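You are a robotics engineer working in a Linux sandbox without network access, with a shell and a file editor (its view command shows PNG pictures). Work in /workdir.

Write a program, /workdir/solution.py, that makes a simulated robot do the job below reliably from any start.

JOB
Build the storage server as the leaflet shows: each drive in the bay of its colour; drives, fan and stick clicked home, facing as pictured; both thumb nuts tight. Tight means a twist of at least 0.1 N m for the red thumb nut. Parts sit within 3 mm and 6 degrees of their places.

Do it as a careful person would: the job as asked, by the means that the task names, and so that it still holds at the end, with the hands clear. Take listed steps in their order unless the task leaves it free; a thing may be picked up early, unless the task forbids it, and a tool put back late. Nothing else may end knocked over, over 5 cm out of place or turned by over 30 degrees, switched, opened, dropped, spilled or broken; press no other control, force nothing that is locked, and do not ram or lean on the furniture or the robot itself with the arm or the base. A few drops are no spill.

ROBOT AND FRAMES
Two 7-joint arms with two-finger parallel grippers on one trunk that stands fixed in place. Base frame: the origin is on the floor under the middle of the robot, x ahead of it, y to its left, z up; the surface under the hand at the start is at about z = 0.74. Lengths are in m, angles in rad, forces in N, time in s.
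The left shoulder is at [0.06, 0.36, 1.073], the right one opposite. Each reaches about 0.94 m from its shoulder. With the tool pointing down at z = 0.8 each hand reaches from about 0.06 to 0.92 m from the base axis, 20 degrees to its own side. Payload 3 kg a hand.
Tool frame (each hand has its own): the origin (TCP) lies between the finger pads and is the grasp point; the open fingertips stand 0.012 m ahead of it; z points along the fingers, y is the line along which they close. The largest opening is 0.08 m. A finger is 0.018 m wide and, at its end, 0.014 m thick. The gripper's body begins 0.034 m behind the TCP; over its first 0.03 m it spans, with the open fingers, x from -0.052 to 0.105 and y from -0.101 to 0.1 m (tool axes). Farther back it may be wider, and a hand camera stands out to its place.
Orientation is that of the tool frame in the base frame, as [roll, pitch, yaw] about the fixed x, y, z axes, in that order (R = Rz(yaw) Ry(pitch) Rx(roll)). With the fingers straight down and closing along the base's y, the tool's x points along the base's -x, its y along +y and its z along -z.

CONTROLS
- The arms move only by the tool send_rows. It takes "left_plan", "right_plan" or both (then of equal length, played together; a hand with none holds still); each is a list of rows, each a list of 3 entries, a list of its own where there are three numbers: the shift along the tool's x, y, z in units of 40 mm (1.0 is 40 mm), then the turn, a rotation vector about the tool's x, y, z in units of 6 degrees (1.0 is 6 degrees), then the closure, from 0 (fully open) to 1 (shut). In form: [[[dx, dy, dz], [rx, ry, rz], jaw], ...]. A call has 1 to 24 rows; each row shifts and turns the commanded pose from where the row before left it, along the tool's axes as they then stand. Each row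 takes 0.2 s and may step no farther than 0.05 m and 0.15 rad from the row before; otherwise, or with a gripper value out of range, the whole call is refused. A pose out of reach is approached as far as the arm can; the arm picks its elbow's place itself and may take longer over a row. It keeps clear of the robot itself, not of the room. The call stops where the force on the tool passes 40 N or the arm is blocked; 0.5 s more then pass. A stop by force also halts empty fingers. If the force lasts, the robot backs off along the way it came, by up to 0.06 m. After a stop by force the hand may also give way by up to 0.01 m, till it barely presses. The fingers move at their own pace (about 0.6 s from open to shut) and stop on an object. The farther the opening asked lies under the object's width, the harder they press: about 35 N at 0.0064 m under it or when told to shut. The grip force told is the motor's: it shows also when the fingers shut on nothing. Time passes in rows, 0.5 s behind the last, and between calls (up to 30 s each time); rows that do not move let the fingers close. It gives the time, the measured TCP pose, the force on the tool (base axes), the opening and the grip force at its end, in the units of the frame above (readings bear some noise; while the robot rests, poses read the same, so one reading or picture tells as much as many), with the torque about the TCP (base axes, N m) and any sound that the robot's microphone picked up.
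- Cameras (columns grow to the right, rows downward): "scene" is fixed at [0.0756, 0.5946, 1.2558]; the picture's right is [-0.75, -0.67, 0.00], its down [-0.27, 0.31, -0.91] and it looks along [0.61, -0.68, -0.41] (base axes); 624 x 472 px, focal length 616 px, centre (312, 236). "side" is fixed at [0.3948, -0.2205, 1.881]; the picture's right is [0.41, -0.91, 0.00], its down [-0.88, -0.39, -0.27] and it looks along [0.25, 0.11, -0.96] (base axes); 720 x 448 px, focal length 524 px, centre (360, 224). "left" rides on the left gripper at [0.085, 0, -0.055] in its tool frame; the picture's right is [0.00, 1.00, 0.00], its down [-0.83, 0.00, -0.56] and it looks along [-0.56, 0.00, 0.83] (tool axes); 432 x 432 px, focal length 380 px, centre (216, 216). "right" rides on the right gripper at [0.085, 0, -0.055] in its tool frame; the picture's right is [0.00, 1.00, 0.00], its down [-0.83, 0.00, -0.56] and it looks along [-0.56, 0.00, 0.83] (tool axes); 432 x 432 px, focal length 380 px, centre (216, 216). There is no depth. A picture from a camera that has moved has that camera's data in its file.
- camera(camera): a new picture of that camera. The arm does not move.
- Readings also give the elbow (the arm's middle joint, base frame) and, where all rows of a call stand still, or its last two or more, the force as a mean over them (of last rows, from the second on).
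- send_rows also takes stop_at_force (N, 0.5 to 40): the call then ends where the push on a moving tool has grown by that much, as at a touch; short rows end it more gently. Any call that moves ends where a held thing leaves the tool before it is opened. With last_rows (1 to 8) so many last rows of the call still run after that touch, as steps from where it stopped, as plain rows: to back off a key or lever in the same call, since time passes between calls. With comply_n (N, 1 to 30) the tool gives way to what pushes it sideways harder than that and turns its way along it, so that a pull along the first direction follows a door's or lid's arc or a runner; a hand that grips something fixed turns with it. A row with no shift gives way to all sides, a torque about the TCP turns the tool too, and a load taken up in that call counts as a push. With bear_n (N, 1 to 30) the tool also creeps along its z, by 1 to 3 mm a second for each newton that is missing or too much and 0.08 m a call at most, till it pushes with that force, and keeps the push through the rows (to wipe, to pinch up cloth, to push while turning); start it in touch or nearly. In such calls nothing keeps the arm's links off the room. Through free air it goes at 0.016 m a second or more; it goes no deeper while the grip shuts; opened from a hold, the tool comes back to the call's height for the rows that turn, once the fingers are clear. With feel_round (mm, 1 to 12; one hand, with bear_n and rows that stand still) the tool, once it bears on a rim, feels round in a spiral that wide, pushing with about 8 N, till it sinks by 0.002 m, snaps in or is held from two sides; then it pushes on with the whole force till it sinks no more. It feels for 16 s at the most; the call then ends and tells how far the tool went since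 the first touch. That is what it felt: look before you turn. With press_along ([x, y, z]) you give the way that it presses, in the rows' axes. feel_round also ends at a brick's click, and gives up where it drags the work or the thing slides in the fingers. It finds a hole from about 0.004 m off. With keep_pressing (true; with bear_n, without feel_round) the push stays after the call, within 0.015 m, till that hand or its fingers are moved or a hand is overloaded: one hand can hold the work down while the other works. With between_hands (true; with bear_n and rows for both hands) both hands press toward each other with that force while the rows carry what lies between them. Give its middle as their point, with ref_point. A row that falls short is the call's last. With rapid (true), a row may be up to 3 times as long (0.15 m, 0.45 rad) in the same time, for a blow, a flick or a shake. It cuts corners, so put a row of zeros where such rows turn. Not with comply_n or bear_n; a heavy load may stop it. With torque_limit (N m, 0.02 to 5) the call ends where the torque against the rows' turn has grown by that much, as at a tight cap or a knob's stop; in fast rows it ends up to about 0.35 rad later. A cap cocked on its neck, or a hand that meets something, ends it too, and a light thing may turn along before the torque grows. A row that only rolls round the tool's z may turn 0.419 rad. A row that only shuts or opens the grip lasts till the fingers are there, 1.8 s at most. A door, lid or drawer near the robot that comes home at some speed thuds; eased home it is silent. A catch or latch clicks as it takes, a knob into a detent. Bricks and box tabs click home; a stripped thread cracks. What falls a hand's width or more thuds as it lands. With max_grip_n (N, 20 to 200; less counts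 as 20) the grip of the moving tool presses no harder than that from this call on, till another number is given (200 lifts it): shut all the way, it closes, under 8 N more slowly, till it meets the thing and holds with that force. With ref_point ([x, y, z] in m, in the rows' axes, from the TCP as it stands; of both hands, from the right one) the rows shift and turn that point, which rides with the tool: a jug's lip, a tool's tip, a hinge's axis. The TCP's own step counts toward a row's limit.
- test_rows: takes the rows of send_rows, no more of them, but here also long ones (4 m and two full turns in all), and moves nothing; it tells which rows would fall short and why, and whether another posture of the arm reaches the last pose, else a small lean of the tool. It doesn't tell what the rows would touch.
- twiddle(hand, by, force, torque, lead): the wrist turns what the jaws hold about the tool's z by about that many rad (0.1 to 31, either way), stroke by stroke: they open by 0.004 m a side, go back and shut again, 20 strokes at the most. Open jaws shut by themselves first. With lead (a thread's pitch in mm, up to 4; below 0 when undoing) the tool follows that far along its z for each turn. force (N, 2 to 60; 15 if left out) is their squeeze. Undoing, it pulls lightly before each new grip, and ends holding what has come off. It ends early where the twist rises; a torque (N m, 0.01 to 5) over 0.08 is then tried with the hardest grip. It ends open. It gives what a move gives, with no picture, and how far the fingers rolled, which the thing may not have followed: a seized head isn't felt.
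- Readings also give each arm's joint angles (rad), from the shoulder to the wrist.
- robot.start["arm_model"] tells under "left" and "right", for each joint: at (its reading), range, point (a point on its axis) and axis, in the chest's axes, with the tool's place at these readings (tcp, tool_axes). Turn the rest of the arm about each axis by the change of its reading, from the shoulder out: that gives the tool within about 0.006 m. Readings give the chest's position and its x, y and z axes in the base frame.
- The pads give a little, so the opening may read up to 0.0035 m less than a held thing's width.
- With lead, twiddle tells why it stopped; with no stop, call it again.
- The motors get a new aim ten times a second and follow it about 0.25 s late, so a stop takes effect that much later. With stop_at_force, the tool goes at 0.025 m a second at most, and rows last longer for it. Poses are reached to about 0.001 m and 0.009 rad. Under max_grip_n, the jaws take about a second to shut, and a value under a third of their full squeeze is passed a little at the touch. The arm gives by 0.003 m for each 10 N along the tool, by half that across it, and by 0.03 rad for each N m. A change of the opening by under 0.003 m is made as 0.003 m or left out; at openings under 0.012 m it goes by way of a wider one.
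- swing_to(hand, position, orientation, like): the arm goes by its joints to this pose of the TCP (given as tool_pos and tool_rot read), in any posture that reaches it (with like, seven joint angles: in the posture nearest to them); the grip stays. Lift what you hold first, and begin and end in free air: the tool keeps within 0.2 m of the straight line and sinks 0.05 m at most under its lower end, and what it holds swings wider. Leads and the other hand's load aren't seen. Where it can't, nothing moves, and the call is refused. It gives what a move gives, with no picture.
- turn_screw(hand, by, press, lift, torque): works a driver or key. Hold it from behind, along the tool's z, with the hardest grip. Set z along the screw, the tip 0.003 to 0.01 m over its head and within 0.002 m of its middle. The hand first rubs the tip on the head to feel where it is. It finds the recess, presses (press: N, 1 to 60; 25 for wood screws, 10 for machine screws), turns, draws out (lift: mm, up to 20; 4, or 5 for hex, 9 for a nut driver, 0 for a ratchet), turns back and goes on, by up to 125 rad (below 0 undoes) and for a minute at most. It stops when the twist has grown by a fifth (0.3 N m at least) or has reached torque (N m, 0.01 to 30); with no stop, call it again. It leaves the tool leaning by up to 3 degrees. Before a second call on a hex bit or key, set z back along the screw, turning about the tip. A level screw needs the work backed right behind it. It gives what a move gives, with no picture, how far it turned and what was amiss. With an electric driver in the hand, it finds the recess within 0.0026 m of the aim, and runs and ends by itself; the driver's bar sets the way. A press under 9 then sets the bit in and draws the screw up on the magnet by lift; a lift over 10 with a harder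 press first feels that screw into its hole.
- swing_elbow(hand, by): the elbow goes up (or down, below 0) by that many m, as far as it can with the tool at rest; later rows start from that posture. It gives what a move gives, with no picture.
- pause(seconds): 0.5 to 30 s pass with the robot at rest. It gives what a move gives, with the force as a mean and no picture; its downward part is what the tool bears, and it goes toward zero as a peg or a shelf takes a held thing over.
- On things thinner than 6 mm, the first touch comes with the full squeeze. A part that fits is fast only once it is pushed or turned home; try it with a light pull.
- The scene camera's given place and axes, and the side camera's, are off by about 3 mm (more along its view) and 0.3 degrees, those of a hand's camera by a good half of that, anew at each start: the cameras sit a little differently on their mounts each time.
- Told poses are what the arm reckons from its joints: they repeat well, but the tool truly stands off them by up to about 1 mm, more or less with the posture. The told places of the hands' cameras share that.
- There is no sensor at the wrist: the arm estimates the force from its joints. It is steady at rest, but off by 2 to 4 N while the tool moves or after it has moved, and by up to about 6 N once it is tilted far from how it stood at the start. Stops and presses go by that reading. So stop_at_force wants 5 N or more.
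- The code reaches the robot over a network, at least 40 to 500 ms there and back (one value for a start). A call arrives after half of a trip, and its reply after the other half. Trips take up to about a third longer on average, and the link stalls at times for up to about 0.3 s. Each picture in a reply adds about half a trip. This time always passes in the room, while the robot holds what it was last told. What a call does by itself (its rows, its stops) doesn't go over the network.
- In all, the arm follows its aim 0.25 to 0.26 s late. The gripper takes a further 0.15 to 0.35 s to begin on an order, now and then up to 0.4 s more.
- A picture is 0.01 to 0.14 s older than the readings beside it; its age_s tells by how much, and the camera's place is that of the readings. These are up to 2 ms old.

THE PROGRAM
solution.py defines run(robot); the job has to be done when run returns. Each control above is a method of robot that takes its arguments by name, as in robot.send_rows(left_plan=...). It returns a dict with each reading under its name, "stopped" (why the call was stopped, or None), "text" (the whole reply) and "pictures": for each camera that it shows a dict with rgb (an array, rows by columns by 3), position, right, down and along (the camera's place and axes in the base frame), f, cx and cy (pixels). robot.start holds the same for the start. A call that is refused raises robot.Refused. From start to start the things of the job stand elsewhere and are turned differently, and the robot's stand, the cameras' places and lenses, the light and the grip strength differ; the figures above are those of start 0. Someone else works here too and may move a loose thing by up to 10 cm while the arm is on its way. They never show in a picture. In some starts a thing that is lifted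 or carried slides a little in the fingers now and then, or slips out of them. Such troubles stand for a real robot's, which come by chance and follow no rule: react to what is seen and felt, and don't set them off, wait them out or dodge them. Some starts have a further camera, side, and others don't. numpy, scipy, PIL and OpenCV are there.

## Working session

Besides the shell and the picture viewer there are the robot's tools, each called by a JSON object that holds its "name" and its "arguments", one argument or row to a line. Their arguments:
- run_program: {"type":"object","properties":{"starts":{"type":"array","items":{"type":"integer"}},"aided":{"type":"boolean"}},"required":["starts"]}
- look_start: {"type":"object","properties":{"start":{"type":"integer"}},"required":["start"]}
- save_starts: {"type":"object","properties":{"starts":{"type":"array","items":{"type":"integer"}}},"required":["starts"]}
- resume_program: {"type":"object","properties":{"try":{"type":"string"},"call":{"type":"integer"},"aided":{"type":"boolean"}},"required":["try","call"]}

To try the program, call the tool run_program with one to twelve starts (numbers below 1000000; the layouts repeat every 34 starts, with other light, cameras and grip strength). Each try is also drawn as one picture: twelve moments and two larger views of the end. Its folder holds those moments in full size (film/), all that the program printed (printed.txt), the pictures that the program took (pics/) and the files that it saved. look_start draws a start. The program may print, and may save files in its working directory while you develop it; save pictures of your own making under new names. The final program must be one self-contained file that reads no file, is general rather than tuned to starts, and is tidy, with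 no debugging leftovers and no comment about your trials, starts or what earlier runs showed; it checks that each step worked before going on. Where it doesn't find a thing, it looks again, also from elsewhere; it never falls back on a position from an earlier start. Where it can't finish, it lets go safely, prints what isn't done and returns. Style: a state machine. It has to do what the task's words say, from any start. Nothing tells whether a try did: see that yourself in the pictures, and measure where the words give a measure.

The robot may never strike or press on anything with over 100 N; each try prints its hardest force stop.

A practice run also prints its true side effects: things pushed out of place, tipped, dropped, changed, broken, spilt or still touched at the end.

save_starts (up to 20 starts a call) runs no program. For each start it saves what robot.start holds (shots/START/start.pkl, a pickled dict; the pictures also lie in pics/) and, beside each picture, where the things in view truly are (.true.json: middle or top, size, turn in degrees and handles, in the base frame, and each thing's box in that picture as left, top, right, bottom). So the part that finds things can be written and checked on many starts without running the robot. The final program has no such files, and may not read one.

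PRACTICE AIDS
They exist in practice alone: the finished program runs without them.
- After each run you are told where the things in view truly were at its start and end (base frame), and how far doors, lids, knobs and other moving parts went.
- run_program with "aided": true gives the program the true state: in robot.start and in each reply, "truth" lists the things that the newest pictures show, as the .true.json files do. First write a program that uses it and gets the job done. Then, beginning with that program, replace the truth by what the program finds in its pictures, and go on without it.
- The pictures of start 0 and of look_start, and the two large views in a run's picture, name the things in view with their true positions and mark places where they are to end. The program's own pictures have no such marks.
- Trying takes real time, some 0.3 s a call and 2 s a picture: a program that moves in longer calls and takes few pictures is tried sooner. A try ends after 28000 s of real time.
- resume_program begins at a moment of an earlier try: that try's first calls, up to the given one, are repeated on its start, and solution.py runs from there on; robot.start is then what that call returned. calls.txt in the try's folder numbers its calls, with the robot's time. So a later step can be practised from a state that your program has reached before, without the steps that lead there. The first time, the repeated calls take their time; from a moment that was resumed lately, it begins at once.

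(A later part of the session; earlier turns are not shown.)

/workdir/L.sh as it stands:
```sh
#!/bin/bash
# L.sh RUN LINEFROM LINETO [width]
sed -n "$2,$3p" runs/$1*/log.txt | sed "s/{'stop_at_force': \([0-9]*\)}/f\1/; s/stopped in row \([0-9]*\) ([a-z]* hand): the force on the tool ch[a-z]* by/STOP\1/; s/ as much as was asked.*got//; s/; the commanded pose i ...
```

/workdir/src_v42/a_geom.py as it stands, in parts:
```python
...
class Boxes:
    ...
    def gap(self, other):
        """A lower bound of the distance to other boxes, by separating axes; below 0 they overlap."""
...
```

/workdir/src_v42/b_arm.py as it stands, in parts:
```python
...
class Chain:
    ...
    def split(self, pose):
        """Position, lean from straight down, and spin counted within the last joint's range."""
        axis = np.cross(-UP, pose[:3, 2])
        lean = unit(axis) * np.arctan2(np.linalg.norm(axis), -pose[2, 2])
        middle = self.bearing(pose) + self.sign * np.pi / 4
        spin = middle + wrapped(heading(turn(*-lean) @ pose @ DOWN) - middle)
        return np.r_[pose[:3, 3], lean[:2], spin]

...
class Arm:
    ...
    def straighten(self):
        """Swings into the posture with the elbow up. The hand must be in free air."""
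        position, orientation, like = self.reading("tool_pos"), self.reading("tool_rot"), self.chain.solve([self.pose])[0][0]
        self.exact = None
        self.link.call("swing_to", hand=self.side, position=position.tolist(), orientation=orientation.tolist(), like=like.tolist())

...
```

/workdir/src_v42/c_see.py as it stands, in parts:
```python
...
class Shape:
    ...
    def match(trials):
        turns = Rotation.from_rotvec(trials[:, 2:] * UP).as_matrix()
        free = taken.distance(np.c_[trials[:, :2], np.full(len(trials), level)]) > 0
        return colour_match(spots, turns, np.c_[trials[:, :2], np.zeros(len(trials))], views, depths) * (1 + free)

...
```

{"name": "run_program", "arguments": {
  "starts": [1102,1106,1108,1110,1111,1112,1113,1114,1115,1116,1117,1118]
}}

```text
start 1102: the program ran to its end; ended at 1182 s after 323 calls; force stops 0; side effects: none; picture: runs/048_start1102/film.png
truly, at the start (base frame, m): server chassis middle [0.728, -0.042, 0.812], turned -85.0 degrees; dust filter middle [0.725, 0.245, 0.792], turned -90.0 degrees; clear side panel middle [0.586, -0.32, 0.795], turned -90.0 degrees; clear side panel middle [0.634, -0.32, 0.795], turned -90.0 degrees; server lid middle [0.789, -0.357, 0.754], turned 74.0 degrees; red taped drive middle [0.61, 0.211, 0.794], turned -90.0 degrees; yellow taped drive middle [0.61, 0.305, 0.794], turned -90.0 degrees; green taped drive middle [0.61, 0.164, 0.794], turned -90.0 degrees; blue taped drive middle [0.61, 0.258, 0.794], turned -90.0 degrees; server fan middle [0.827, 0.153, 0.752], turned -10.0 degrees; red thumb nut middle [0.565, -0.147, 0.747], turned -124.0 degrees; red thumb nut middle [0.53, -0.316, 0.747], turned 80.0 degrees; purple boot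 stick middle [0.71, 0.305, 0.765], turned -90.0 degrees
truly, at the end (base frame, m): server chassis middle [0.598, -0.032, 0.812], turned -88.0 degrees; dust filter middle [0.61, 0.053, 0.816], turned -88.0 degrees; clear side panel middle [0.558, -0.034, 0.819], turned -88.0 degrees; clear side panel middle [0.667, -0.03, 0.819], turned -88.0 degrees; server lid middle [0.613, -0.031, 0.886], turned 92.0 degrees; red taped drive middle [0.611, 0.016, 0.82], turned -88.0 degrees; yellow taped drive middle [0.612, -0.016, 0.82], turned -88.0 degrees; green taped drive middle [0.613, -0.048, 0.82], turned -88.0 degrees; blue taped drive middle [0.614, -0.079, 0.82], turned -88.0 degrees; server fan middle [0.615, -0.118, 0.808], turned -88.0 degrees; red thumb nut middle [0.609, 0.085, 0.883], turned -137.0 degrees; red thumb nut middle [0.616, -0.148, 0.883], turned 66.0 degrees; purple boot stick middle [0.536, -0.119, 0.79], turned -88.0 degrees
truly, parts that move: shipping carton right flap turns from 0 (shut) to 200 (open) degrees: 150 at the start, 150 to 150 on the way, 150 at the end
The server is built.

start 1106: the program ran to its end; ended at 1860 s after 620 calls; force stops 0; side effects: none; picture: runs/048_start1106/film.png
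truly, at the start (base frame, m): server chassis middle [0.798, -0.132, 0.812], turned -81.0 degrees; dust filter middle [0.775, 0.145, 0.792], turned -90.0 degrees; clear side panel middle [0.636, -0.42, 0.795], turned -90.0 degrees; clear side panel middle [0.684, -0.42, 0.795], turned -90.0 degrees; server lid middle [0.9, -0.482, 0.754], turned 142.0 degrees; red taped drive middle [0.66, 0.111, 0.794], turned -90.0 degrees; yellow taped drive middle [0.66, 0.205, 0.794], turned -90.0 degrees; green taped drive middle [0.66, 0.064, 0.794], turned -90.0 degrees; blue taped drive middle [0.66, 0.158, 0.794], turned -90.0 degrees; server fan middle [0.622, -0.127, 0.752], turned -50.0 degrees; red thumb nut middle [0.619, -0.004, 0.747], turned -24.0 degrees; red thumb nut middle [0.641, -0.054, 0.747], turned 25.0 degrees; purple boot stick middle [0.76, 0.205, 0.765], turned -90.0 degrees
truly, at the end (base frame, m): server chassis middle [0.653, -0.13, 0.812], turned -88.0 degrees; dust filter middle [0.775, 0.145, 0.792], turned -90.0 degrees; clear side panel middle [0.636, -0.42, 0.795], turned -90.0 degrees; clear side panel middle [0.684, -0.42, 0.795], turned -90.0 degrees; server lid middle [0.9, -0.482, 0.754], turned 142.0 degrees; red taped drive middle [0.665, -0.082, 0.82], turned -87.0 degrees; yellow taped drive middle [0.667, -0.114, 0.82], turned -88.0 degrees; green taped drive middle [0.668, -0.146, 0.82], turned -88.0 degrees; blue taped drive middle [0.669, -0.178, 0.82], turned -88.0 degrees; server fan middle [0.751, 0.298, 0.78], turned -90.0 degrees; red thumb nut middle [0.766, -0.552, 0.747], turned -23.0 degrees; red thumb nut middle [0.646, -0.593, 0.747], turned 25.0 degrees; purple boot stick middle [0.76, 0.205, 0.765], turned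 -90.0 degrees
SURVEY: not found: fan
SURVEY: not found: fan
SURVEY: not found: fan
Not done: fan, dust filter, side panel, side panel, lid, thumb nut, thumb nut, boot stick

start 1108: the program ran to its end; ended at 1259 s after 342 calls; force stops 0; side effects: none; picture: runs/048_start1108/film.png
truly, at the start (base frame, m): server chassis middle [0.67, -0.123, 0.812], turned -103.0 degrees; dust filter middle [0.725, 0.145, 0.792], turned -90.0 degrees; clear side panel middle [0.586, -0.42, 0.795], turned -90.0 degrees; clear side panel middle [0.634, -0.42, 0.795], turned -90.0 degrees; server lid middle [0.906, -0.515, 0.754], turned 18.0 degrees; red taped drive middle [0.61, 0.111, 0.794], turned -90.0 degrees; yellow taped drive middle [0.61, 0.205, 0.794], turned -90.0 degrees; green taped drive middle [0.61, 0.064, 0.794], turned -90.0 degrees; blue taped drive middle [0.61, 0.158, 0.794], turned -90.0 degrees; server fan middle [0.61, 0.263, 0.755], turned 90.0 degrees; red thumb nut middle [0.796, 0.129, 0.747], turned 99.0 degrees; red thumb nut middle [0.534, -0.253, 0.747], turned -178.0 degrees; purple boot stick middle [0.71, 0.205, 0.765], turned -90.0 degrees
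truly, at the end (base frame, m): server chassis middle [0.599, -0.129, 0.812], turned -92.0 degrees; dust filter middle [0.616, -0.044, 0.817], turned -92.0 degrees; clear side panel middle [0.562, -0.128, 0.819], turned -92.0 degrees; clear side panel middle [0.668, -0.131, 0.819], turned -92.0 degrees; server lid middle [0.614, -0.128, 0.886], turned -91.0 degrees; red taped drive middle [0.615, -0.081, 0.82], turned -91.0 degrees; yellow taped drive middle [0.614, -0.113, 0.82], turned -92.0 degrees; green taped drive middle [0.613, -0.145, 0.82], turned -92.0 degrees; blue taped drive middle [0.612, -0.177, 0.82], turned -91.0 degrees; server fan middle [0.611, -0.216, 0.808], turned -92.0 degrees; red thumb nut middle [0.617, -0.012, 0.883], turned 91.0 degrees; red thumb nut middle [0.61, -0.246, 0.883], turned 173.0 degrees; purple boot stick middle [0.533, -0.212, 0.789], turned -92.0 degrees
truly, parts that move: shipping carton right flap turns from 0 (shut) to 200 (open) degrees: 150 at the start, 150 to 150 on the way, 150 at the end
The server is built.

start 1110: the program ran to its end; ended at 1453 s after 370 calls; force stops 0; side effects: none; picture: runs/048_start1110/film.png
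truly, at the start (base frame, m): server chassis middle [0.768, -0.08, 0.812], turned -90.0 degrees; dust filter middle [0.775, 0.195, 0.792], turned -90.0 degrees; clear side panel middle [0.636, -0.37, 0.795], turned -90.0 degrees; clear side panel middle [0.684, -0.37, 0.795], turned -90.0 degrees; server lid middle [0.821, -0.436, 0.754], turned -71.0 degrees; red taped drive middle [0.66, 0.161, 0.794], turned -90.0 degrees; yellow taped drive middle [0.66, 0.255, 0.794], turned -90.0 degrees; green taped drive middle [0.66, 0.114, 0.794], turned -90.0 degrees; blue taped drive middle [0.66, 0.208, 0.794], turned -90.0 degrees; server fan middle [0.626, 0.038, 0.752], turned 77.0 degrees; red thumb nut middle [0.895, -0.216, 0.747], turned -131.0 degrees; red thumb nut middle [0.625, -0.149, 0.747], turned 166.0 degrees; purple boot stick middle [0.76, 0.255, 0.765], turned -90.0 degrees
truly, at the end (base frame, m): server chassis middle [0.654, -0.079, 0.812], turned -88.0 degrees; dust filter middle [0.665, 0.006, 0.816], turned -88.0 degrees; clear side panel middle [0.616, -0.08, 0.819], turned -88.0 degrees; clear side panel middle [0.719, -0.077, 0.819], turned -88.0 degrees; server lid middle [0.668, -0.078, 0.886], turned -88.0 degrees; red taped drive middle [0.666, -0.03, 0.82], turned -88.0 degrees; yellow taped drive middle [0.667, -0.062, 0.82], turned -88.0 degrees; green taped drive middle [0.668, -0.094, 0.82], turned -88.0 degrees; blue taped drive middle [0.669, -0.126, 0.82], turned -88.0 degrees; server fan middle [0.67, -0.165, 0.808], turned -88.0 degrees; red thumb nut middle [0.664, 0.039, 0.883], turned -142.0 degrees; red thumb nut middle [0.671, -0.195, 0.883], turned 155.0 degrees; purple boot stick middle [0.59, -0.166, 0.789],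 turned -88.0 degrees
truly, parts that move: shipping carton right flap turns from 0 (shut) to 200 (open) degrees: 150 at the start, 150 to 150 on the way, 150 at the end
PICK: the right hand met something on its way down
The server is built.

start 1111: the program ran to its end; ended at 1355 s after 339 calls; force stops 0; side effects: none; picture: runs/048_start1111/film.png
truly, at the start (base frame, m): server chassis middle [0.805, -0.115, 0.812], turned -78.0 degrees; dust filter middle [0.775, 0.145, 0.792], turned -90.0 degrees; clear side panel middle [0.636, -0.42, 0.795], turned -90.0 degrees; clear side panel middle [0.684, -0.42, 0.795], turned -90.0 degrees; server lid middle [0.927, -0.489, 0.754], turned 39.0 degrees; red taped drive middle [0.66, 0.111, 0.794], turned -90.0 degrees; yellow taped drive middle [0.66, 0.205, 0.794], turned -90.0 degrees; green taped drive middle [0.66, 0.064, 0.794], turned -90.0 degrees; blue taped drive middle [0.66, 0.158, 0.794], turned -90.0 degrees; server fan middle [0.623, 0.271, 0.755], turned 91.0 degrees; red thumb nut middle [0.618, -0.014, 0.747], turned -152.0 degrees; red thumb nut middle [0.656, -0.229, 0.747], turned 2.0 degrees; purple boot stick middle [0.76, 0.205, 0.765], turned -90.0 degrees
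truly, at the end (base frame, m): server chassis middle [0.655, -0.128, 0.812], turned -89.0 degrees; dust filter middle [0.775, 0.145, 0.792], turned -90.0 degrees; clear side panel middle [0.636, -0.42, 0.795], turned -90.0 degrees; clear side panel middle [0.684, -0.42, 0.795], turned -90.0 degrees; server lid middle [0.927, -0.489, 0.754], turned 39.0 degrees; red taped drive middle [0.66, 0.111, 0.794], turned -90.0 degrees; yellow taped drive middle [0.708, 0.206, 0.798], turned -86.0 degrees; green taped drive middle [0.669, -0.144, 0.82], turned -89.0 degrees; blue taped drive middle [0.669, -0.176, 0.82], turned -89.0 degrees; server fan middle [0.623, 0.271, 0.755], turned 91.0 degrees; red thumb nut middle [0.749, -0.512, 0.747], turned -121.0 degrees; red thumb nut middle [0.749, -0.452, 0.747], turned 32.0 degrees; purple boot stick middle [0.761, 0.205, 0.765], turned -90.0 degrees
truly, parts that move: shipping carton right flap turns from 0 (shut) to 200 (open) degrees: 150 at the start, 150 to 150 on the way, 150 at the end
CARRY: the yellow drive slipped out
SURVEY: not found: yellow drive
SURVEY: not found: yellow drive
SURVEY: not found: yellow drive
SURVEY: not found: yellow drive
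SURVEY: not found: yellow drive
SURVEY: not found: yellow drive
SURVEY: not found: yellow drive
SURVEY: not found: yellow drive
SURVEY: not found: yellow drive
Not done: yellow drive, red drive, fan, dust filter, side panel, side panel, lid, thumb nut, thumb nut, boot stick

start 1112: the program ran to its end; ended at 1298 s after 350 calls; force stops 0; side effects: none; picture: runs/048_start1112/film.png
truly, at the start (base frame, m): server chassis middle [0.725, -0.037, 0.812], turned -97.0 degrees; dust filter middle [0.725, 0.245, 0.792], turned -90.0 degrees; clear side panel middle [0.586, -0.32, 0.795], turned -90.0 degrees; clear side panel middle [0.634, -0.32, 0.795], turned -90.0 degrees; server lid middle [0.867, -0.388, 0.754], turned -17.0 degrees; red taped drive middle [0.61, 0.211, 0.794], turned -90.0 degrees; yellow taped drive middle [0.61, 0.305, 0.794], turned -90.0 degrees; green taped drive middle [0.61, 0.164, 0.794], turned -90.0 degrees; blue taped drive middle [0.61, 0.258, 0.794], turned -90.0 degrees; server fan middle [0.8, 0.288, 0.755], turned 0.0 degrees; red thumb nut middle [0.822, 0.15, 0.747], turned 25.0 degrees; red thumb nut middle [0.546, -0.408, 0.747], turned 57.0 degrees; purple boot stick middle [0.71, 0.305, 0.765], turned -90.0 degrees; leaflet middle [0.974, -0.036, 0.873], turned -95.0 degrees
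truly, at the end (base frame, m): server chassis middle [0.603, -0.028, 0.812], turned -90.0 degrees; dust filter middle [0.617, 0.057, 0.816], turned -90.0 degrees; clear side panel middle [0.566, -0.029, 0.819], turned -90.0 degrees; clear side panel middle [0.672, -0.028, 0.819], turned -90.0 degrees; server lid middle [0.617, -0.029, 0.886], turned -89.0 degrees; red taped drive middle [0.617, 0.02, 0.82], turned -90.0 degrees; yellow taped drive middle [0.617, -0.012, 0.82], turned -90.0 degrees; green taped drive middle [0.617, -0.044, 0.82], turned -89.0 degrees; blue taped drive middle [0.617, -0.076, 0.82], turned -89.0 degrees; server fan middle [0.618, -0.115, 0.808], turned -90.0 degrees; red thumb nut middle [0.616, 0.089, 0.883], turned 8.0 degrees; red thumb nut middle [0.618, -0.145, 0.883], turned 44.0 degrees; purple boot stick middle [0.538, -0.114, 0.789], turned -89.0 degrees
truly, parts that move: shipping carton right flap turns from 0 (shut) to 200 (open) degrees: 150 at the start, 150 to 150 on the way, 150 at the end
CARRY: the blue drive slipped out
INSERT: the fan did not reach its place
The server is built.

start 1113: the program ran to its end; ended at 985 s after 315 calls; force stops 2, the hardest at 44 N; side effects: none; picture: runs/048_start1113/film.png
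truly, at the start (base frame, m): server chassis middle [0.827, -0.084, 0.812], turned -85.0 degrees; dust filter middle [0.775, 0.195, 0.792], turned -90.0 degrees; clear side panel middle [0.636, -0.37, 0.795], turned -90.0 degrees; clear side panel middle [0.684, -0.37, 0.795], turned -90.0 degrees; server lid middle [0.861, -0.382, 0.754], turned -98.0 degrees; red taped drive middle [0.66, 0.161, 0.794], turned -90.0 degrees; yellow taped drive middle [0.66, 0.255, 0.794], turned -90.0 degrees; green taped drive middle [0.66, 0.114, 0.794], turned -90.0 degrees; blue taped drive middle [0.66, 0.208, 0.794], turned -90.0 degrees; server fan middle [0.648, -0.061, 0.752], turned -135.0 degrees; red thumb nut middle [0.655, 0.023, 0.747], turned -16.0 degrees; red thumb nut middle [0.646, -0.2, 0.747], turned -100.0 degrees; purple boot stick middle [0.76, 0.255, 0.765], turned -90.0 degrees
truly, at the end (base frame, m): server chassis middle [0.654, -0.073, 0.812], turned -90.0 degrees; dust filter middle [0.775, 0.197, 0.792], turned -90.0 degrees; clear side panel middle [0.636, -0.37, 0.795], turned -90.0 degrees; clear side panel middle [0.684, -0.37, 0.795], turned -90.0 degrees; server lid middle [0.861, -0.382, 0.754], turned -98.0 degrees; red taped drive middle [0.668, -0.025, 0.82], turned -90.0 degrees; yellow taped drive middle [0.668, -0.057, 0.82], turned -90.0 degrees; green taped drive middle [0.668, -0.089, 0.82], turned -90.0 degrees; blue taped drive middle [0.668, -0.121, 0.82], turned -90.0 degrees; server fan middle [0.846, 0.335, 0.78], turned 88.0 degrees; red thumb nut middle [0.708, 0.32, 0.747], turned -16.0 degrees; red thumb nut middle [0.748, -0.4, 0.747], turned -70.0 degrees; purple boot stick middle [0.76, 0.255, 0.765], turned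 -90.0 degrees
truly, parts that move: shipping carton right flap turns from 0 (shut) to 200 (open) degrees: 150 at the start, 150 to 150 on the way, 150 at the end
HAND_OVER: the fan slipped out
PICK: the left hand missed the fan
CARRY: the fan slipped out
SURVEY: not found: fan
CARRY: the yellow drive slipped out
CHOOSE: no way to take the fan
CHOOSE: no way to take the fan
CHOOSE: no way to take the fan
CHOOSE: no way to take the fan
CHOOSE: no way to take the fan
CHOOSE: no way to take the fan
CHOOSE: no way to take the fan
CHOOSE: no way to take the fan
CHOOSE: no way to take the fan
CHOOSE: no way to take the fan
CHOOSE: no way to take the fan
CHOOSE: no way to take the fan
Not done: fan, dust filter, side panel, side panel, lid, thumb nut, thumb nut, boot stick

start 1114: the program ran to its end; ended at 1633 s after 410 calls; force stops 1, the hardest at 45 N; side effects: none; picture: runs/048_start1114/film.png
truly, at the start (base frame, m): server chassis middle [0.702, -0.036, 0.812], turned -93.0 degrees; dust filter middle [0.725, 0.245, 0.792], turned -90.0 degrees; clear side panel middle [0.586, -0.32, 0.795], turned -90.0 degrees; clear side panel middle [0.634, -0.32, 0.795], turned -90.0 degrees; server lid middle [0.8, -0.345, 0.754], turned 87.0 degrees; red taped drive middle [0.61, 0.211, 0.794], turned -90.0 degrees; yellow taped drive middle [0.61, 0.305, 0.794], turned -90.0 degrees; green taped drive middle [0.61, 0.164, 0.794], turned -90.0 degrees; blue taped drive middle [0.61, 0.258, 0.794], turned -90.0 degrees; server fan middle [0.686, 0.384, 0.755], turned 90.0 degrees; red thumb nut middle [0.853, 0.109, 0.747], turned -140.0 degrees; red thumb nut middle [0.843, 0.065, 0.747], turned 117.0 degrees; purple boot stick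 middle [0.71, 0.305, 0.765], turned -90.0 degrees
truly, at the end (base frame, m): server chassis middle [0.603, -0.029, 0.812], turned -89.0 degrees; dust filter middle [0.617, 0.055, 0.816], turned -89.0 degrees; clear side panel middle [0.566, -0.03, 0.819], turned -89.0 degrees; clear side panel middle [0.672, -0.029, 0.819], turned -89.0 degrees; server lid middle [0.618, -0.029, 0.886], turned 91.0 degrees; red taped drive middle [0.617, 0.019, 0.82], turned -90.0 degrees; yellow taped drive middle [0.617, -0.013, 0.82], turned -89.0 degrees; green taped drive middle [0.618, -0.045, 0.82], turned -89.0 degrees; blue taped drive middle [0.618, -0.077, 0.82], turned -89.0 degrees; server fan middle [0.618, -0.116, 0.808], turned -89.0 degrees; red thumb nut middle [0.616, 0.088, 0.883], turned -163.0 degrees; red thumb nut middle [0.619, -0.146, 0.883], turned 133.0 degrees; purple boot stick middle [0.545, -0.118, 0.784], turned -89.0 degrees
truly, parts that move: shipping carton right flap turns from 0 (shut) to 200 (open) degrees: 150 at the start, 150 to 150 on the way, 150 at the end
INSERT: the boot stick did not reach its place
INSERT: the boot stick did not reach its place
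INSERT: the boot stick did not reach its place
CHECK: the boot stick is not home
DRAG: the right hand did not arrive: None
Not done: boot stick

start 1115: the program ran to its end; ended at 1418 s after 367 calls; force stops 1, the hardest at 46 N; side effects: none; picture: runs/048_start1115/film.png
truly, at the start (base frame, m): server chassis middle [0.718, -0.08, 0.812], turned -90.0 degrees; dust filter middle [0.725, 0.195, 0.792], turned -90.0 degrees; clear side panel middle [0.586, -0.37, 0.795], turned -90.0 degrees; clear side panel middle [0.634, -0.37, 0.795], turned -90.0 degrees; server lid middle [0.763, -0.413, 0.754], turned -87.0 degrees; red taped drive middle [0.61, 0.161, 0.794], turned -90.0 degrees; yellow taped drive middle [0.61, 0.255, 0.794], turned -90.0 degrees; green taped drive middle [0.61, 0.114, 0.794], turned -90.0 degrees; blue taped drive middle [0.61, 0.208, 0.794], turned -90.0 degrees; server fan middle [0.565, 0.013, 0.752], turned -130.0 degrees; red thumb nut middle [0.573, -0.138, 0.747], turned -111.0 degrees; red thumb nut middle [0.84, -0.138, 0.747], turned 97.0 degrees; purple boot stick middle [0.71, 0.255, 0.765], turned -90.0 degrees
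truly, at the end (base frame, m): server chassis middle [0.604, -0.078, 0.812], turned -89.0 degrees; dust filter middle [0.616, 0.007, 0.817], turned -89.0 degrees; clear side panel middle [0.566, -0.079, 0.819], turned -89.0 degrees; clear side panel middle [0.67, -0.077, 0.819], turned -89.0 degrees; server lid middle [0.618, -0.077, 0.886], turned -88.0 degrees; red taped drive middle [0.617, -0.03, 0.82], turned -88.0 degrees; yellow taped drive middle [0.617, -0.062, 0.82], turned -89.0 degrees; green taped drive middle [0.618, -0.094, 0.82], turned -88.0 degrees; blue taped drive middle [0.619, -0.126, 0.82], turned -89.0 degrees; server fan middle [0.62, -0.165, 0.808], turned -89.0 degrees; red thumb nut middle [0.62, -0.195, 0.883], turned -114.0 degrees; red thumb nut middle [0.615, 0.039, 0.883], turned 75.0 degrees; purple boot stick middle [0.541, -0.165, 0.79], turned -89.0 degrees
The server is built.

start 1116: the program ran to its end; ended at 1858 s after 501 calls; force stops 1, the hardest at 40 N; side effects: none; picture: runs/048_start1116/film.png
truly, at the start (base frame, m): server chassis middle [0.629, 0.017, 0.812], turned 89.0 degrees; dust filter middle [0.725, 0.295, 0.792], turned -90.0 degrees; clear side panel middle [0.586, -0.27, 0.795], turned -90.0 degrees; clear side panel middle [0.634, -0.27, 0.795], turned -90.0 degrees; server lid middle [0.826, -0.362, 0.754], turned -50.0 degrees; red taped drive middle [0.61, 0.261, 0.794], turned -90.0 degrees; yellow taped drive middle [0.61, 0.355, 0.794], turned -90.0 degrees; green taped drive middle [0.61, 0.214, 0.794], turned -90.0 degrees; blue taped drive middle [0.61, 0.308, 0.794], turned -90.0 degrees; server fan middle [0.812, 0.078, 0.752], turned -91.0 degrees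; red thumb nut middle [0.541, 0.178, 0.747], turned 136.0 degrees; red thumb nut middle [0.785, -0.034, 0.747], turned -99.0 degrees; purple boot stick middle [0.71, 0.355, 0.765], turned -90.0 degrees
truly, at the end (base frame, m): server chassis middle [0.599, 0.02, 0.812], turned -86.0 degrees; dust filter middle [0.607, 0.105, 0.816], turned -86.0 degrees; clear side panel middle [0.562, 0.017, 0.819], turned -86.0 degrees; clear side panel middle [0.666, 0.025, 0.819], turned -86.0 degrees; server lid middle [0.614, 0.021, 0.886], turned -86.0 degrees; red taped drive middle [0.609, 0.069, 0.82], turned -86.0 degrees; yellow taped drive middle [0.612, 0.037, 0.82], turned -86.0 degrees; green taped drive middle [0.614, 0.005, 0.82], turned -86.0 degrees; blue taped drive middle [0.617, -0.027, 0.82], turned -85.0 degrees; server fan middle [0.62, -0.066, 0.808], turned -86.0 degrees; red thumb nut middle [0.604, 0.138, 0.883], turned 137.0 degrees; red thumb nut middle [0.622, -0.096, 0.883], turned -110.0 degrees; purple boot stick middle [0.54, -0.07, 0.789], turned -85.0 degrees
truly, parts that move: shipping carton right flap turns from 0 (shut) to 200 (open) degrees: 150 at the start, 150 to 150 on the way, 150 at the end
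HAND_OVER: the fan slipped out
CARRY: the fan slipped out
HAND_OVER: the fan slipped out
CARRY: the dust filter slipped out
The server is built.

start 1117: the program ran to its end; ended at 1546 s after 398 calls; force stops 0; side effects: none; picture: runs/048_start1117/film.png
truly, at the start (base frame, m): server chassis middle [0.694, -0.037, 0.812], turned -21.0 degrees; dust filter middle [0.725, 0.195, 0.792], turned -90.0 degrees; clear side panel middle [0.586, -0.37, 0.795], turned -90.0 degrees; clear side panel middle [0.634, -0.37, 0.795], turned -90.0 degrees; server lid middle [0.865, -0.448, 0.754], turned -12.0 degrees; red taped drive middle [0.61, 0.161, 0.794], turned -90.0 degrees; yellow taped drive middle [0.61, 0.255, 0.794], turned -90.0 degrees; green taped drive middle [0.61, 0.114, 0.794], turned -90.0 degrees; blue taped drive middle [0.61, 0.208, 0.794], turned -90.0 degrees; server fan middle [0.829, 0.142, 0.755], turned 0.0 degrees; red thumb nut middle [0.562, -0.21, 0.747], turned 121.0 degrees; red thumb nut middle [0.525, -0.288, 0.747], turned -178.0 degrees; purple boot stick middle [0.71, 0.255, 0.765], turned -90.0 degrees
truly, at the end (base frame, m): server chassis middle [0.598, -0.082, 0.812], turned -88.0 degrees; dust filter middle [0.609, 0.003, 0.816], turned -88.0 degrees; clear side panel middle [0.56, -0.084, 0.819], turned -88.0 degrees; clear side panel middle [0.663, -0.08, 0.819], turned -88.0 degrees; server lid middle [0.612, -0.082, 0.886], turned -88.0 degrees; red taped drive middle [0.61, -0.034, 0.82], turned -88.0 degrees; yellow taped drive middle [0.611, -0.066, 0.82], turned -88.0 degrees; green taped drive middle [0.612, -0.098, 0.82], turned -88.0 degrees; blue taped drive middle [0.614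, -0.13, 0.82], turned -88.0 degrees; server fan middle [0.615, -0.169, 0.808], turned -88.0 degrees; red thumb nut middle [0.608, 0.035, 0.883], turned 111.0 degrees; red thumb nut middle [0.616, -0.199, 0.883], turned 169.0 degrees; purple boot stick middle [0.537, -0.169, 0.789], turned -88.0 degrees
truly, parts that move: shipping carton right flap turns from 0 (shut) to 200 (open) degrees: 150 at the start, 150 to 150 on the way, 150 at the end
CARRY: the lid slipped out
The server is built.

start 1118: the program ran to its end; ended at 1273 s after 351 calls; force stops 0; side effects: none; picture: runs/048_start1118/film.png
truly, at the start (base frame, m): server chassis middle [0.817, -0.143, 0.812], turned -94.0 degrees; dust filter middle [0.775, 0.145, 0.792], turned -90.0 degrees; clear side panel middle [0.636, -0.42, 0.795], turned -90.0 degrees; clear side panel middle [0.684, -0.42, 0.795], turned -90.0 degrees; server lid middle [0.876, -0.498, 0.754], turned 64.0 degrees; red taped drive middle [0.66, 0.111, 0.794], turned -90.0 degrees; yellow taped drive middle [0.66, 0.205, 0.794], turned -90.0 degrees; green taped drive middle [0.66, 0.064, 0.794], turned -90.0 degrees; blue taped drive middle [0.66, 0.158, 0.794], turned -90.0 degrees; server fan middle [0.573, 0.248, 0.754], turned 180.0 degrees; red thumb nut middle [0.663, -0.138, 0.747], turned 78.0 degrees; red thumb nut middle [0.609, -0.182, 0.747], turned 57.0 degrees; purple boot stick middle [0.76, 0.205, 0.765], turned -90.0 degrees
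truly, at the end (base frame, m): server chassis middle [0.656, -0.134, 0.812], turned -93.0 degrees; dust filter middle [0.675, -0.05, 0.816], turned -93.0 degrees; clear side panel middle [0.618, -0.132, 0.819], turned -93.0 degrees; clear side panel middle [0.721, -0.139, 0.819], turned -93.0 degrees; server lid middle [0.67, -0.135, 0.886], turned 87.0 degrees; red taped drive middle [0.672, -0.087, 0.82], turned -93.0 degrees; yellow taped drive middle [0.67, -0.119, 0.82], turned -93.0 degrees; green taped drive middle [0.669, -0.151, 0.82], turned -93.0 degrees; blue taped drive middle [0.667, -0.183, 0.82], turned -93.0 degrees; server fan middle [0.664, -0.222, 0.808], turned -93.0 degrees; red thumb nut middle [0.663, -0.252, 0.883], turned 121.0 degrees; red thumb nut middle [0.676, -0.018, 0.883], turned 37.0 degrees; purple boot stick middle [0.586, -0.216, 0.789], turned -92.0 degrees
truly, parts that move: shipping carton right flap turns from 0 (shut) to 200 (open) degrees: 150 at the start, 150 to 150 on the way, 150 at the end
The server is built.
```

```bash
cd /workdir && cat > F.sh <<'E'
#!/bin/bash
# F.sh RUN FROM TO [w]: log without move lines of long travels, marks shortened
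./L.sh "$1" $2 $3 400 | grep -v "swing_to" | python -c "
import sys,re
for l in sys.stdin:
    l=re.sub(r'\[((?:-?\d\.\d+, ){3,}-?\d\.\d+)\]',lambda m:'[%s..max%.2f]'%(m[1].split(',')[0],max(map(float,m[1].split(',')))),l.rstrip())
    if re.match(r' #.* gap(79|80)\.\d/\d+ *$',l): continue
    print(l[:${4:-165}])"
E
chmod +x F.sh; grep -n "fan\|TROUBLE\|^SURVEY" runs/048_start1106/log.txt | cut -c1-170 | head -50
```

```text
1:SURVEY 
31:      locate fan True [0.0, 0.75] (594.6,-96.2,15.1 h3.8 l88.9) d 4.1s
35:   plan fan relay right cost0.16 tool(620.7,-126.8,24.8 h130.1 l1.9) goalFalse via (665.7,-34.5,265.6 h-71.1 l48.4) tool(682.1,13.6,310.8 h0.0 l48.4) 1.6s
36:PICK fan
40:      locate fan True [0.9] (595.9,-96.3,14.0 h-49.4 l88.9) d[-1.  -1.   0.9][-0.1  0.   1.5] 0.5s
43:      locate fan True [0.86] (596.6,-96.7,13.0 h-38.0 l89.7) d[-1.  -0.3  0.8][ 0.   0.8 -0.1] 0.6s
49:HAND_OVER fan
54:      gauge fan 0.69  (665.4,-34.8,266.0 h-71.9 l47.5) d[-0.6  0.1 -0.1][0.2 0.7 0. ] 0.1s
63:      gauge fan 0.72  (665.8,-34.7,264.3 h-71.7 l47.8) d[-0.3 -0.5 -0. ][-0.3  0.2 -0. ] 0.1s
66:   plan fan relay left cost0.00 tool(681.6,12.8,310.3 h0.2 l47.8) goal(751.7,298.9,0.0 h-90.0 l0.0)  0.5s
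67:CARRY fan
72:      gauge fan 0.85  (751.8,298.3,31.8 h-90.1 l0.0) d[ 0.   0.1 -0. ][ 0.1 -0.  -0. ] 0.1s
75:      gauge fan 0.87  (751.2,299.2,5.5 h-90.2 l0.0) d[-0.1  0.   0. ][-0.  -0.  -0.2] 0.1s
76:SET_DOWN fan
81:      locate fan True [0.78] (751.9,298.6,0.1 h-89.6 l0.0) d[-0.4  0.9 -0.8][-0.1  0.3  0.2] 0.2s
306:   plan fan seat left cost4.65 tool(714.0,298.2,78.2 h-179.7 l35.9) goal(670.8,-216.5,40.9 h-87.7 l0.2) via (680.0,9.0,223.3 h180.0 l10.5) tool(680.0,-32.2,303.1 h-90
307:PICK fan
313:      locate fan False [0.4, 0.31, 0.38, 0.6] (751.9,298.6,0.1 h-89.6 l0.0) d[0. 0. 0.][-0.  0. -0.] 1.4s
316:SURVEY 
329:      locate fan True [0.08, 0.36, 0.74] (751.8,299.5,0.3 h-89.6 l0.5) d[-0.8 -0.1  0.2][0.5 0.1 0. ] 1.4s
331:   plan fan seat left cost5.10 tool(713.2,298.9,78.1 h-179.8 l36.4) goal(670.8,-216.5,40.9 h-87.7 l0.2) via (680.0,9.0,223.3 h180.0 l10.5) tool(680.0,-32.2,303.1 h-90
332:PICK fan
339:      locate fan False [0.4, 0.33, 0.38, 0.43] (751.8,299.5,0.3 h-89.6 l0.5) d[0. 0. 0.][0. 0. 0.] 1.1s
342:SURVEY 
355:      locate fan False [0.12, 0.38, 0.41, 0.23] (751.8,299.5,0.3 h-89.6 l0.5) d[0. 0. 0.][0. 0. 0.] 2.0s
367:      locate fan False [0.18, 0.37, 0.43, 0.25, 0.29] (751.8,299.5,0.3 h-89.6 l0.5) d[0. 0. 0.][0. 0. 0.] 16.7s
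368:TROUBLE not found: fan
369:RECOVER fan
371:SURVEY 
383:      locate fan True [0.12, 0.4, 0.77] (752.3,300.6,0.5 h-88.9 l0.9) d[-1.1  0.5  0.2][0.1 0.5 0.7] 1.4s
385:   plan fan seat left cost5.50 tool(713.7,298.9,78.2 h-179.4 l36.5) goal(670.8,-216.5,40.9 h-87.7 l0.2) via (680.0,9.0,223.3 h180.0 l10.5) tool(680.0,-32.2,303.1 h-90
386:PICK fan
393:      locate fan False [0.39, 0.32, 0.41, 0.58] (752.3,300.6,0.5 h-88.9 l0.9) d[0. 0. 0.][0. 0. 0.] 1.2s
396:SURVEY 
409:      locate fan True [0.11, 0.42, 0.75] (752.0,299.5,0.3 h-89.5 l0.4) d[ 1.1 -0.4 -0.2][-0.1 -0.6 -0.6] 2.4s
411:   plan fan seat left cost5.90 tool(713.4,299.0,78.0 h-179.6 l36.4) goal(670.8,-216.5,40.9 h-87.7 l0.2) via (680.0,9.0,223.3 h180.0 l10.5) tool(680.0,-32.2,303.1 h-90
412:PICK fan
419:      locate fan False [0.39, 0.34, 0.31, 0.57] (752.0,299.5,0.3 h-89.5 l0.4) d[0. 0. 0.][0. 0. 0.] 1.4s
422:SURVEY 
435:      locate fan False [0.12, 0.41, 0.44, 0.3] (752.0,299.5,0.3 h-89.5 l0.4) d[0. 0. 0.][0. 0. 0.] 1.7s
451:      locate fan False [0.13, 0.36, 0.43, 0.29, 0.29] (752.0,299.5,0.3 h-89.5 l0.4) d[0. 0. 0.][0. 0. 0.] 25.5s
452:TROUBLE not found: fan
453:RECOVER fan
455:SURVEY 
468:      locate fan True [0.08, 0.4, 0.78] (752.6,300.5,0.6 h-89.1 l0.9) d[-1.   0.7  0.2][0.2 0.6 0.4] 2.4s
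470:   plan fan seat left cost6.31 tool(713.8,299.0,78.2 h-179.6 l36.6) goal(670.8,-216.5,40.9 h-87.7 l0.2) via (680.0,9.0,223.3 h180.0 l10.5) tool(680.0,-32.2,303.1 h-90
471:PICK fan
478:      locate fan False [0.38, 0.32, 0.38, 0.44] (752.6,300.5,0.6 h-89.1 l0.9) d[0. 0. 0.][0. 0. 0.] 1.4s
481:SURVEY 
494:      locate fan False [0.09, 0.37, 0.57, 0.31] (752.6,300.5,0.6 h-89.1 l0.9) d[0. 0. 0.][0. 0. 0.] 1.8s
```

```bash
cd /workdir; ls; wc -l src/*.py; cat F.sh; cat ov.py | head -60
```

```text
F.sh
L.sh
base.py
crp.py
dev.py
dev_shape.py
drops.py
ed.py
ex1.py
ex2.py
ex3.py
ex4.py
ex5.py
ex6.py
ex7.py
h1.py
h2.py
h3.py
h4.py
h5.py
h6.py
h7.py
held.py
hv.py
lay.py
lg.sh
meas.py
mk.py
mont.py
nutv.py
ov.py
pics
pk.py
rs.py
runs
shots
slides.py
slips.py
solution.py
src
src_v33
src_v38
src_v39
src_v40
src_v41
src_v42
start0
sv.py
t1.py
t10.py
t11.py
t12.py
t13.py
t14.py
t15.py
t16.py
t17.py
t18.py
t19.py
t2.py
t20.py
t21.py
t22.py
t23.py
t24.py
t25.py
t26.py
t27.py
t28.py
t29.py
t3.py
t30.py
t31.py
t32.py
t33.py
t34.py
t35.py
t36.py
t37.py
t38.py
t39.py
t4.py
t40.py
t41.py
t42.py
t43.py
t44.py
t45.py
t46.py
t47.py
t5.py
t50.py
t51.py
t52.py
t53.py
t54.py
t55.py
t56.py
t57.py
t58.py
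t59.py
t6.py
t60.py
t61.py
t62.py
t63.py
t64.py
t65.py
t66.py
t67.py
t68.py
t69.py
t7.py
t8.py
t9.py
tg.py
tmp
tp.sh
tplan.py
tr.py
   153 src/a_geom.py
   222 src/b_arm.py
   431 src/c_see.py
   194 src/d_shapes.py
   348 src/e_world.py
   393 src/f_plan.py
   578 src/g_job.py
    92 src/z_dev.py
  2411 total
#!/bin/bash
# F.sh RUN FROM TO [w]: log without move lines of long travels, marks shortened
./L.sh "$1" $2 $3 400 | grep -v "swing_to" | python -c "
import sys,re
for l in sys.stdin:
    l=re.sub(r'\[((?:-?\d\.\d+, ){3,}-?\d\.\d+)\]',lambda m:'[%s..max%.2f]'%(m[1].split(',')[0],max(map(float,m[1].split(',')))),l.rstrip())
    if re.match(r' #.* gap(79|80)\.\d/\d+ *$',l): continue
    print(l[:${4:-165}])"
"""ov.py RUN N[,N..] name [scale] : overlay of the believed pose after that picture"""
from dev import *
def getview(run,n):
    d=load(f'runs/{run}/v{int(n):03d}.pkl'); v=View(d['pic'],d['camera'],Boxes(*d['blockers'])); v.rgb=d['pic']['rgb']; v.d=d; return v
class _R:
    class Refused(Exception): pass
def world(d):
    r=_R(); r.start=load('shots/0/start.pkl'); w=World(Link(r))
    for t,(n,p,l) in zip(w.things,d['things']): t.local,t.lost=p,l
    return w
if __name__=='__main__':
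    ims=[]
    for n in sys.argv[2].split(','):
        v=getview(sys.argv[1],n); w=world(v.d)
        names=sys.argv[3].split(',') if len(sys.argv)>3 else []
        items=[(t.shape,t.pose) for t in w.things if not t.lost and any(k in t.name for k in names)]
        ims.append(overlay(v,items,float(sys.argv[4]) if len(sys.argv)>4 else 2))
    mont(ims,min(len(ims),int(sys.argv[5]) if len(sys.argv)>5 else 2),"tmp/a.png")
```

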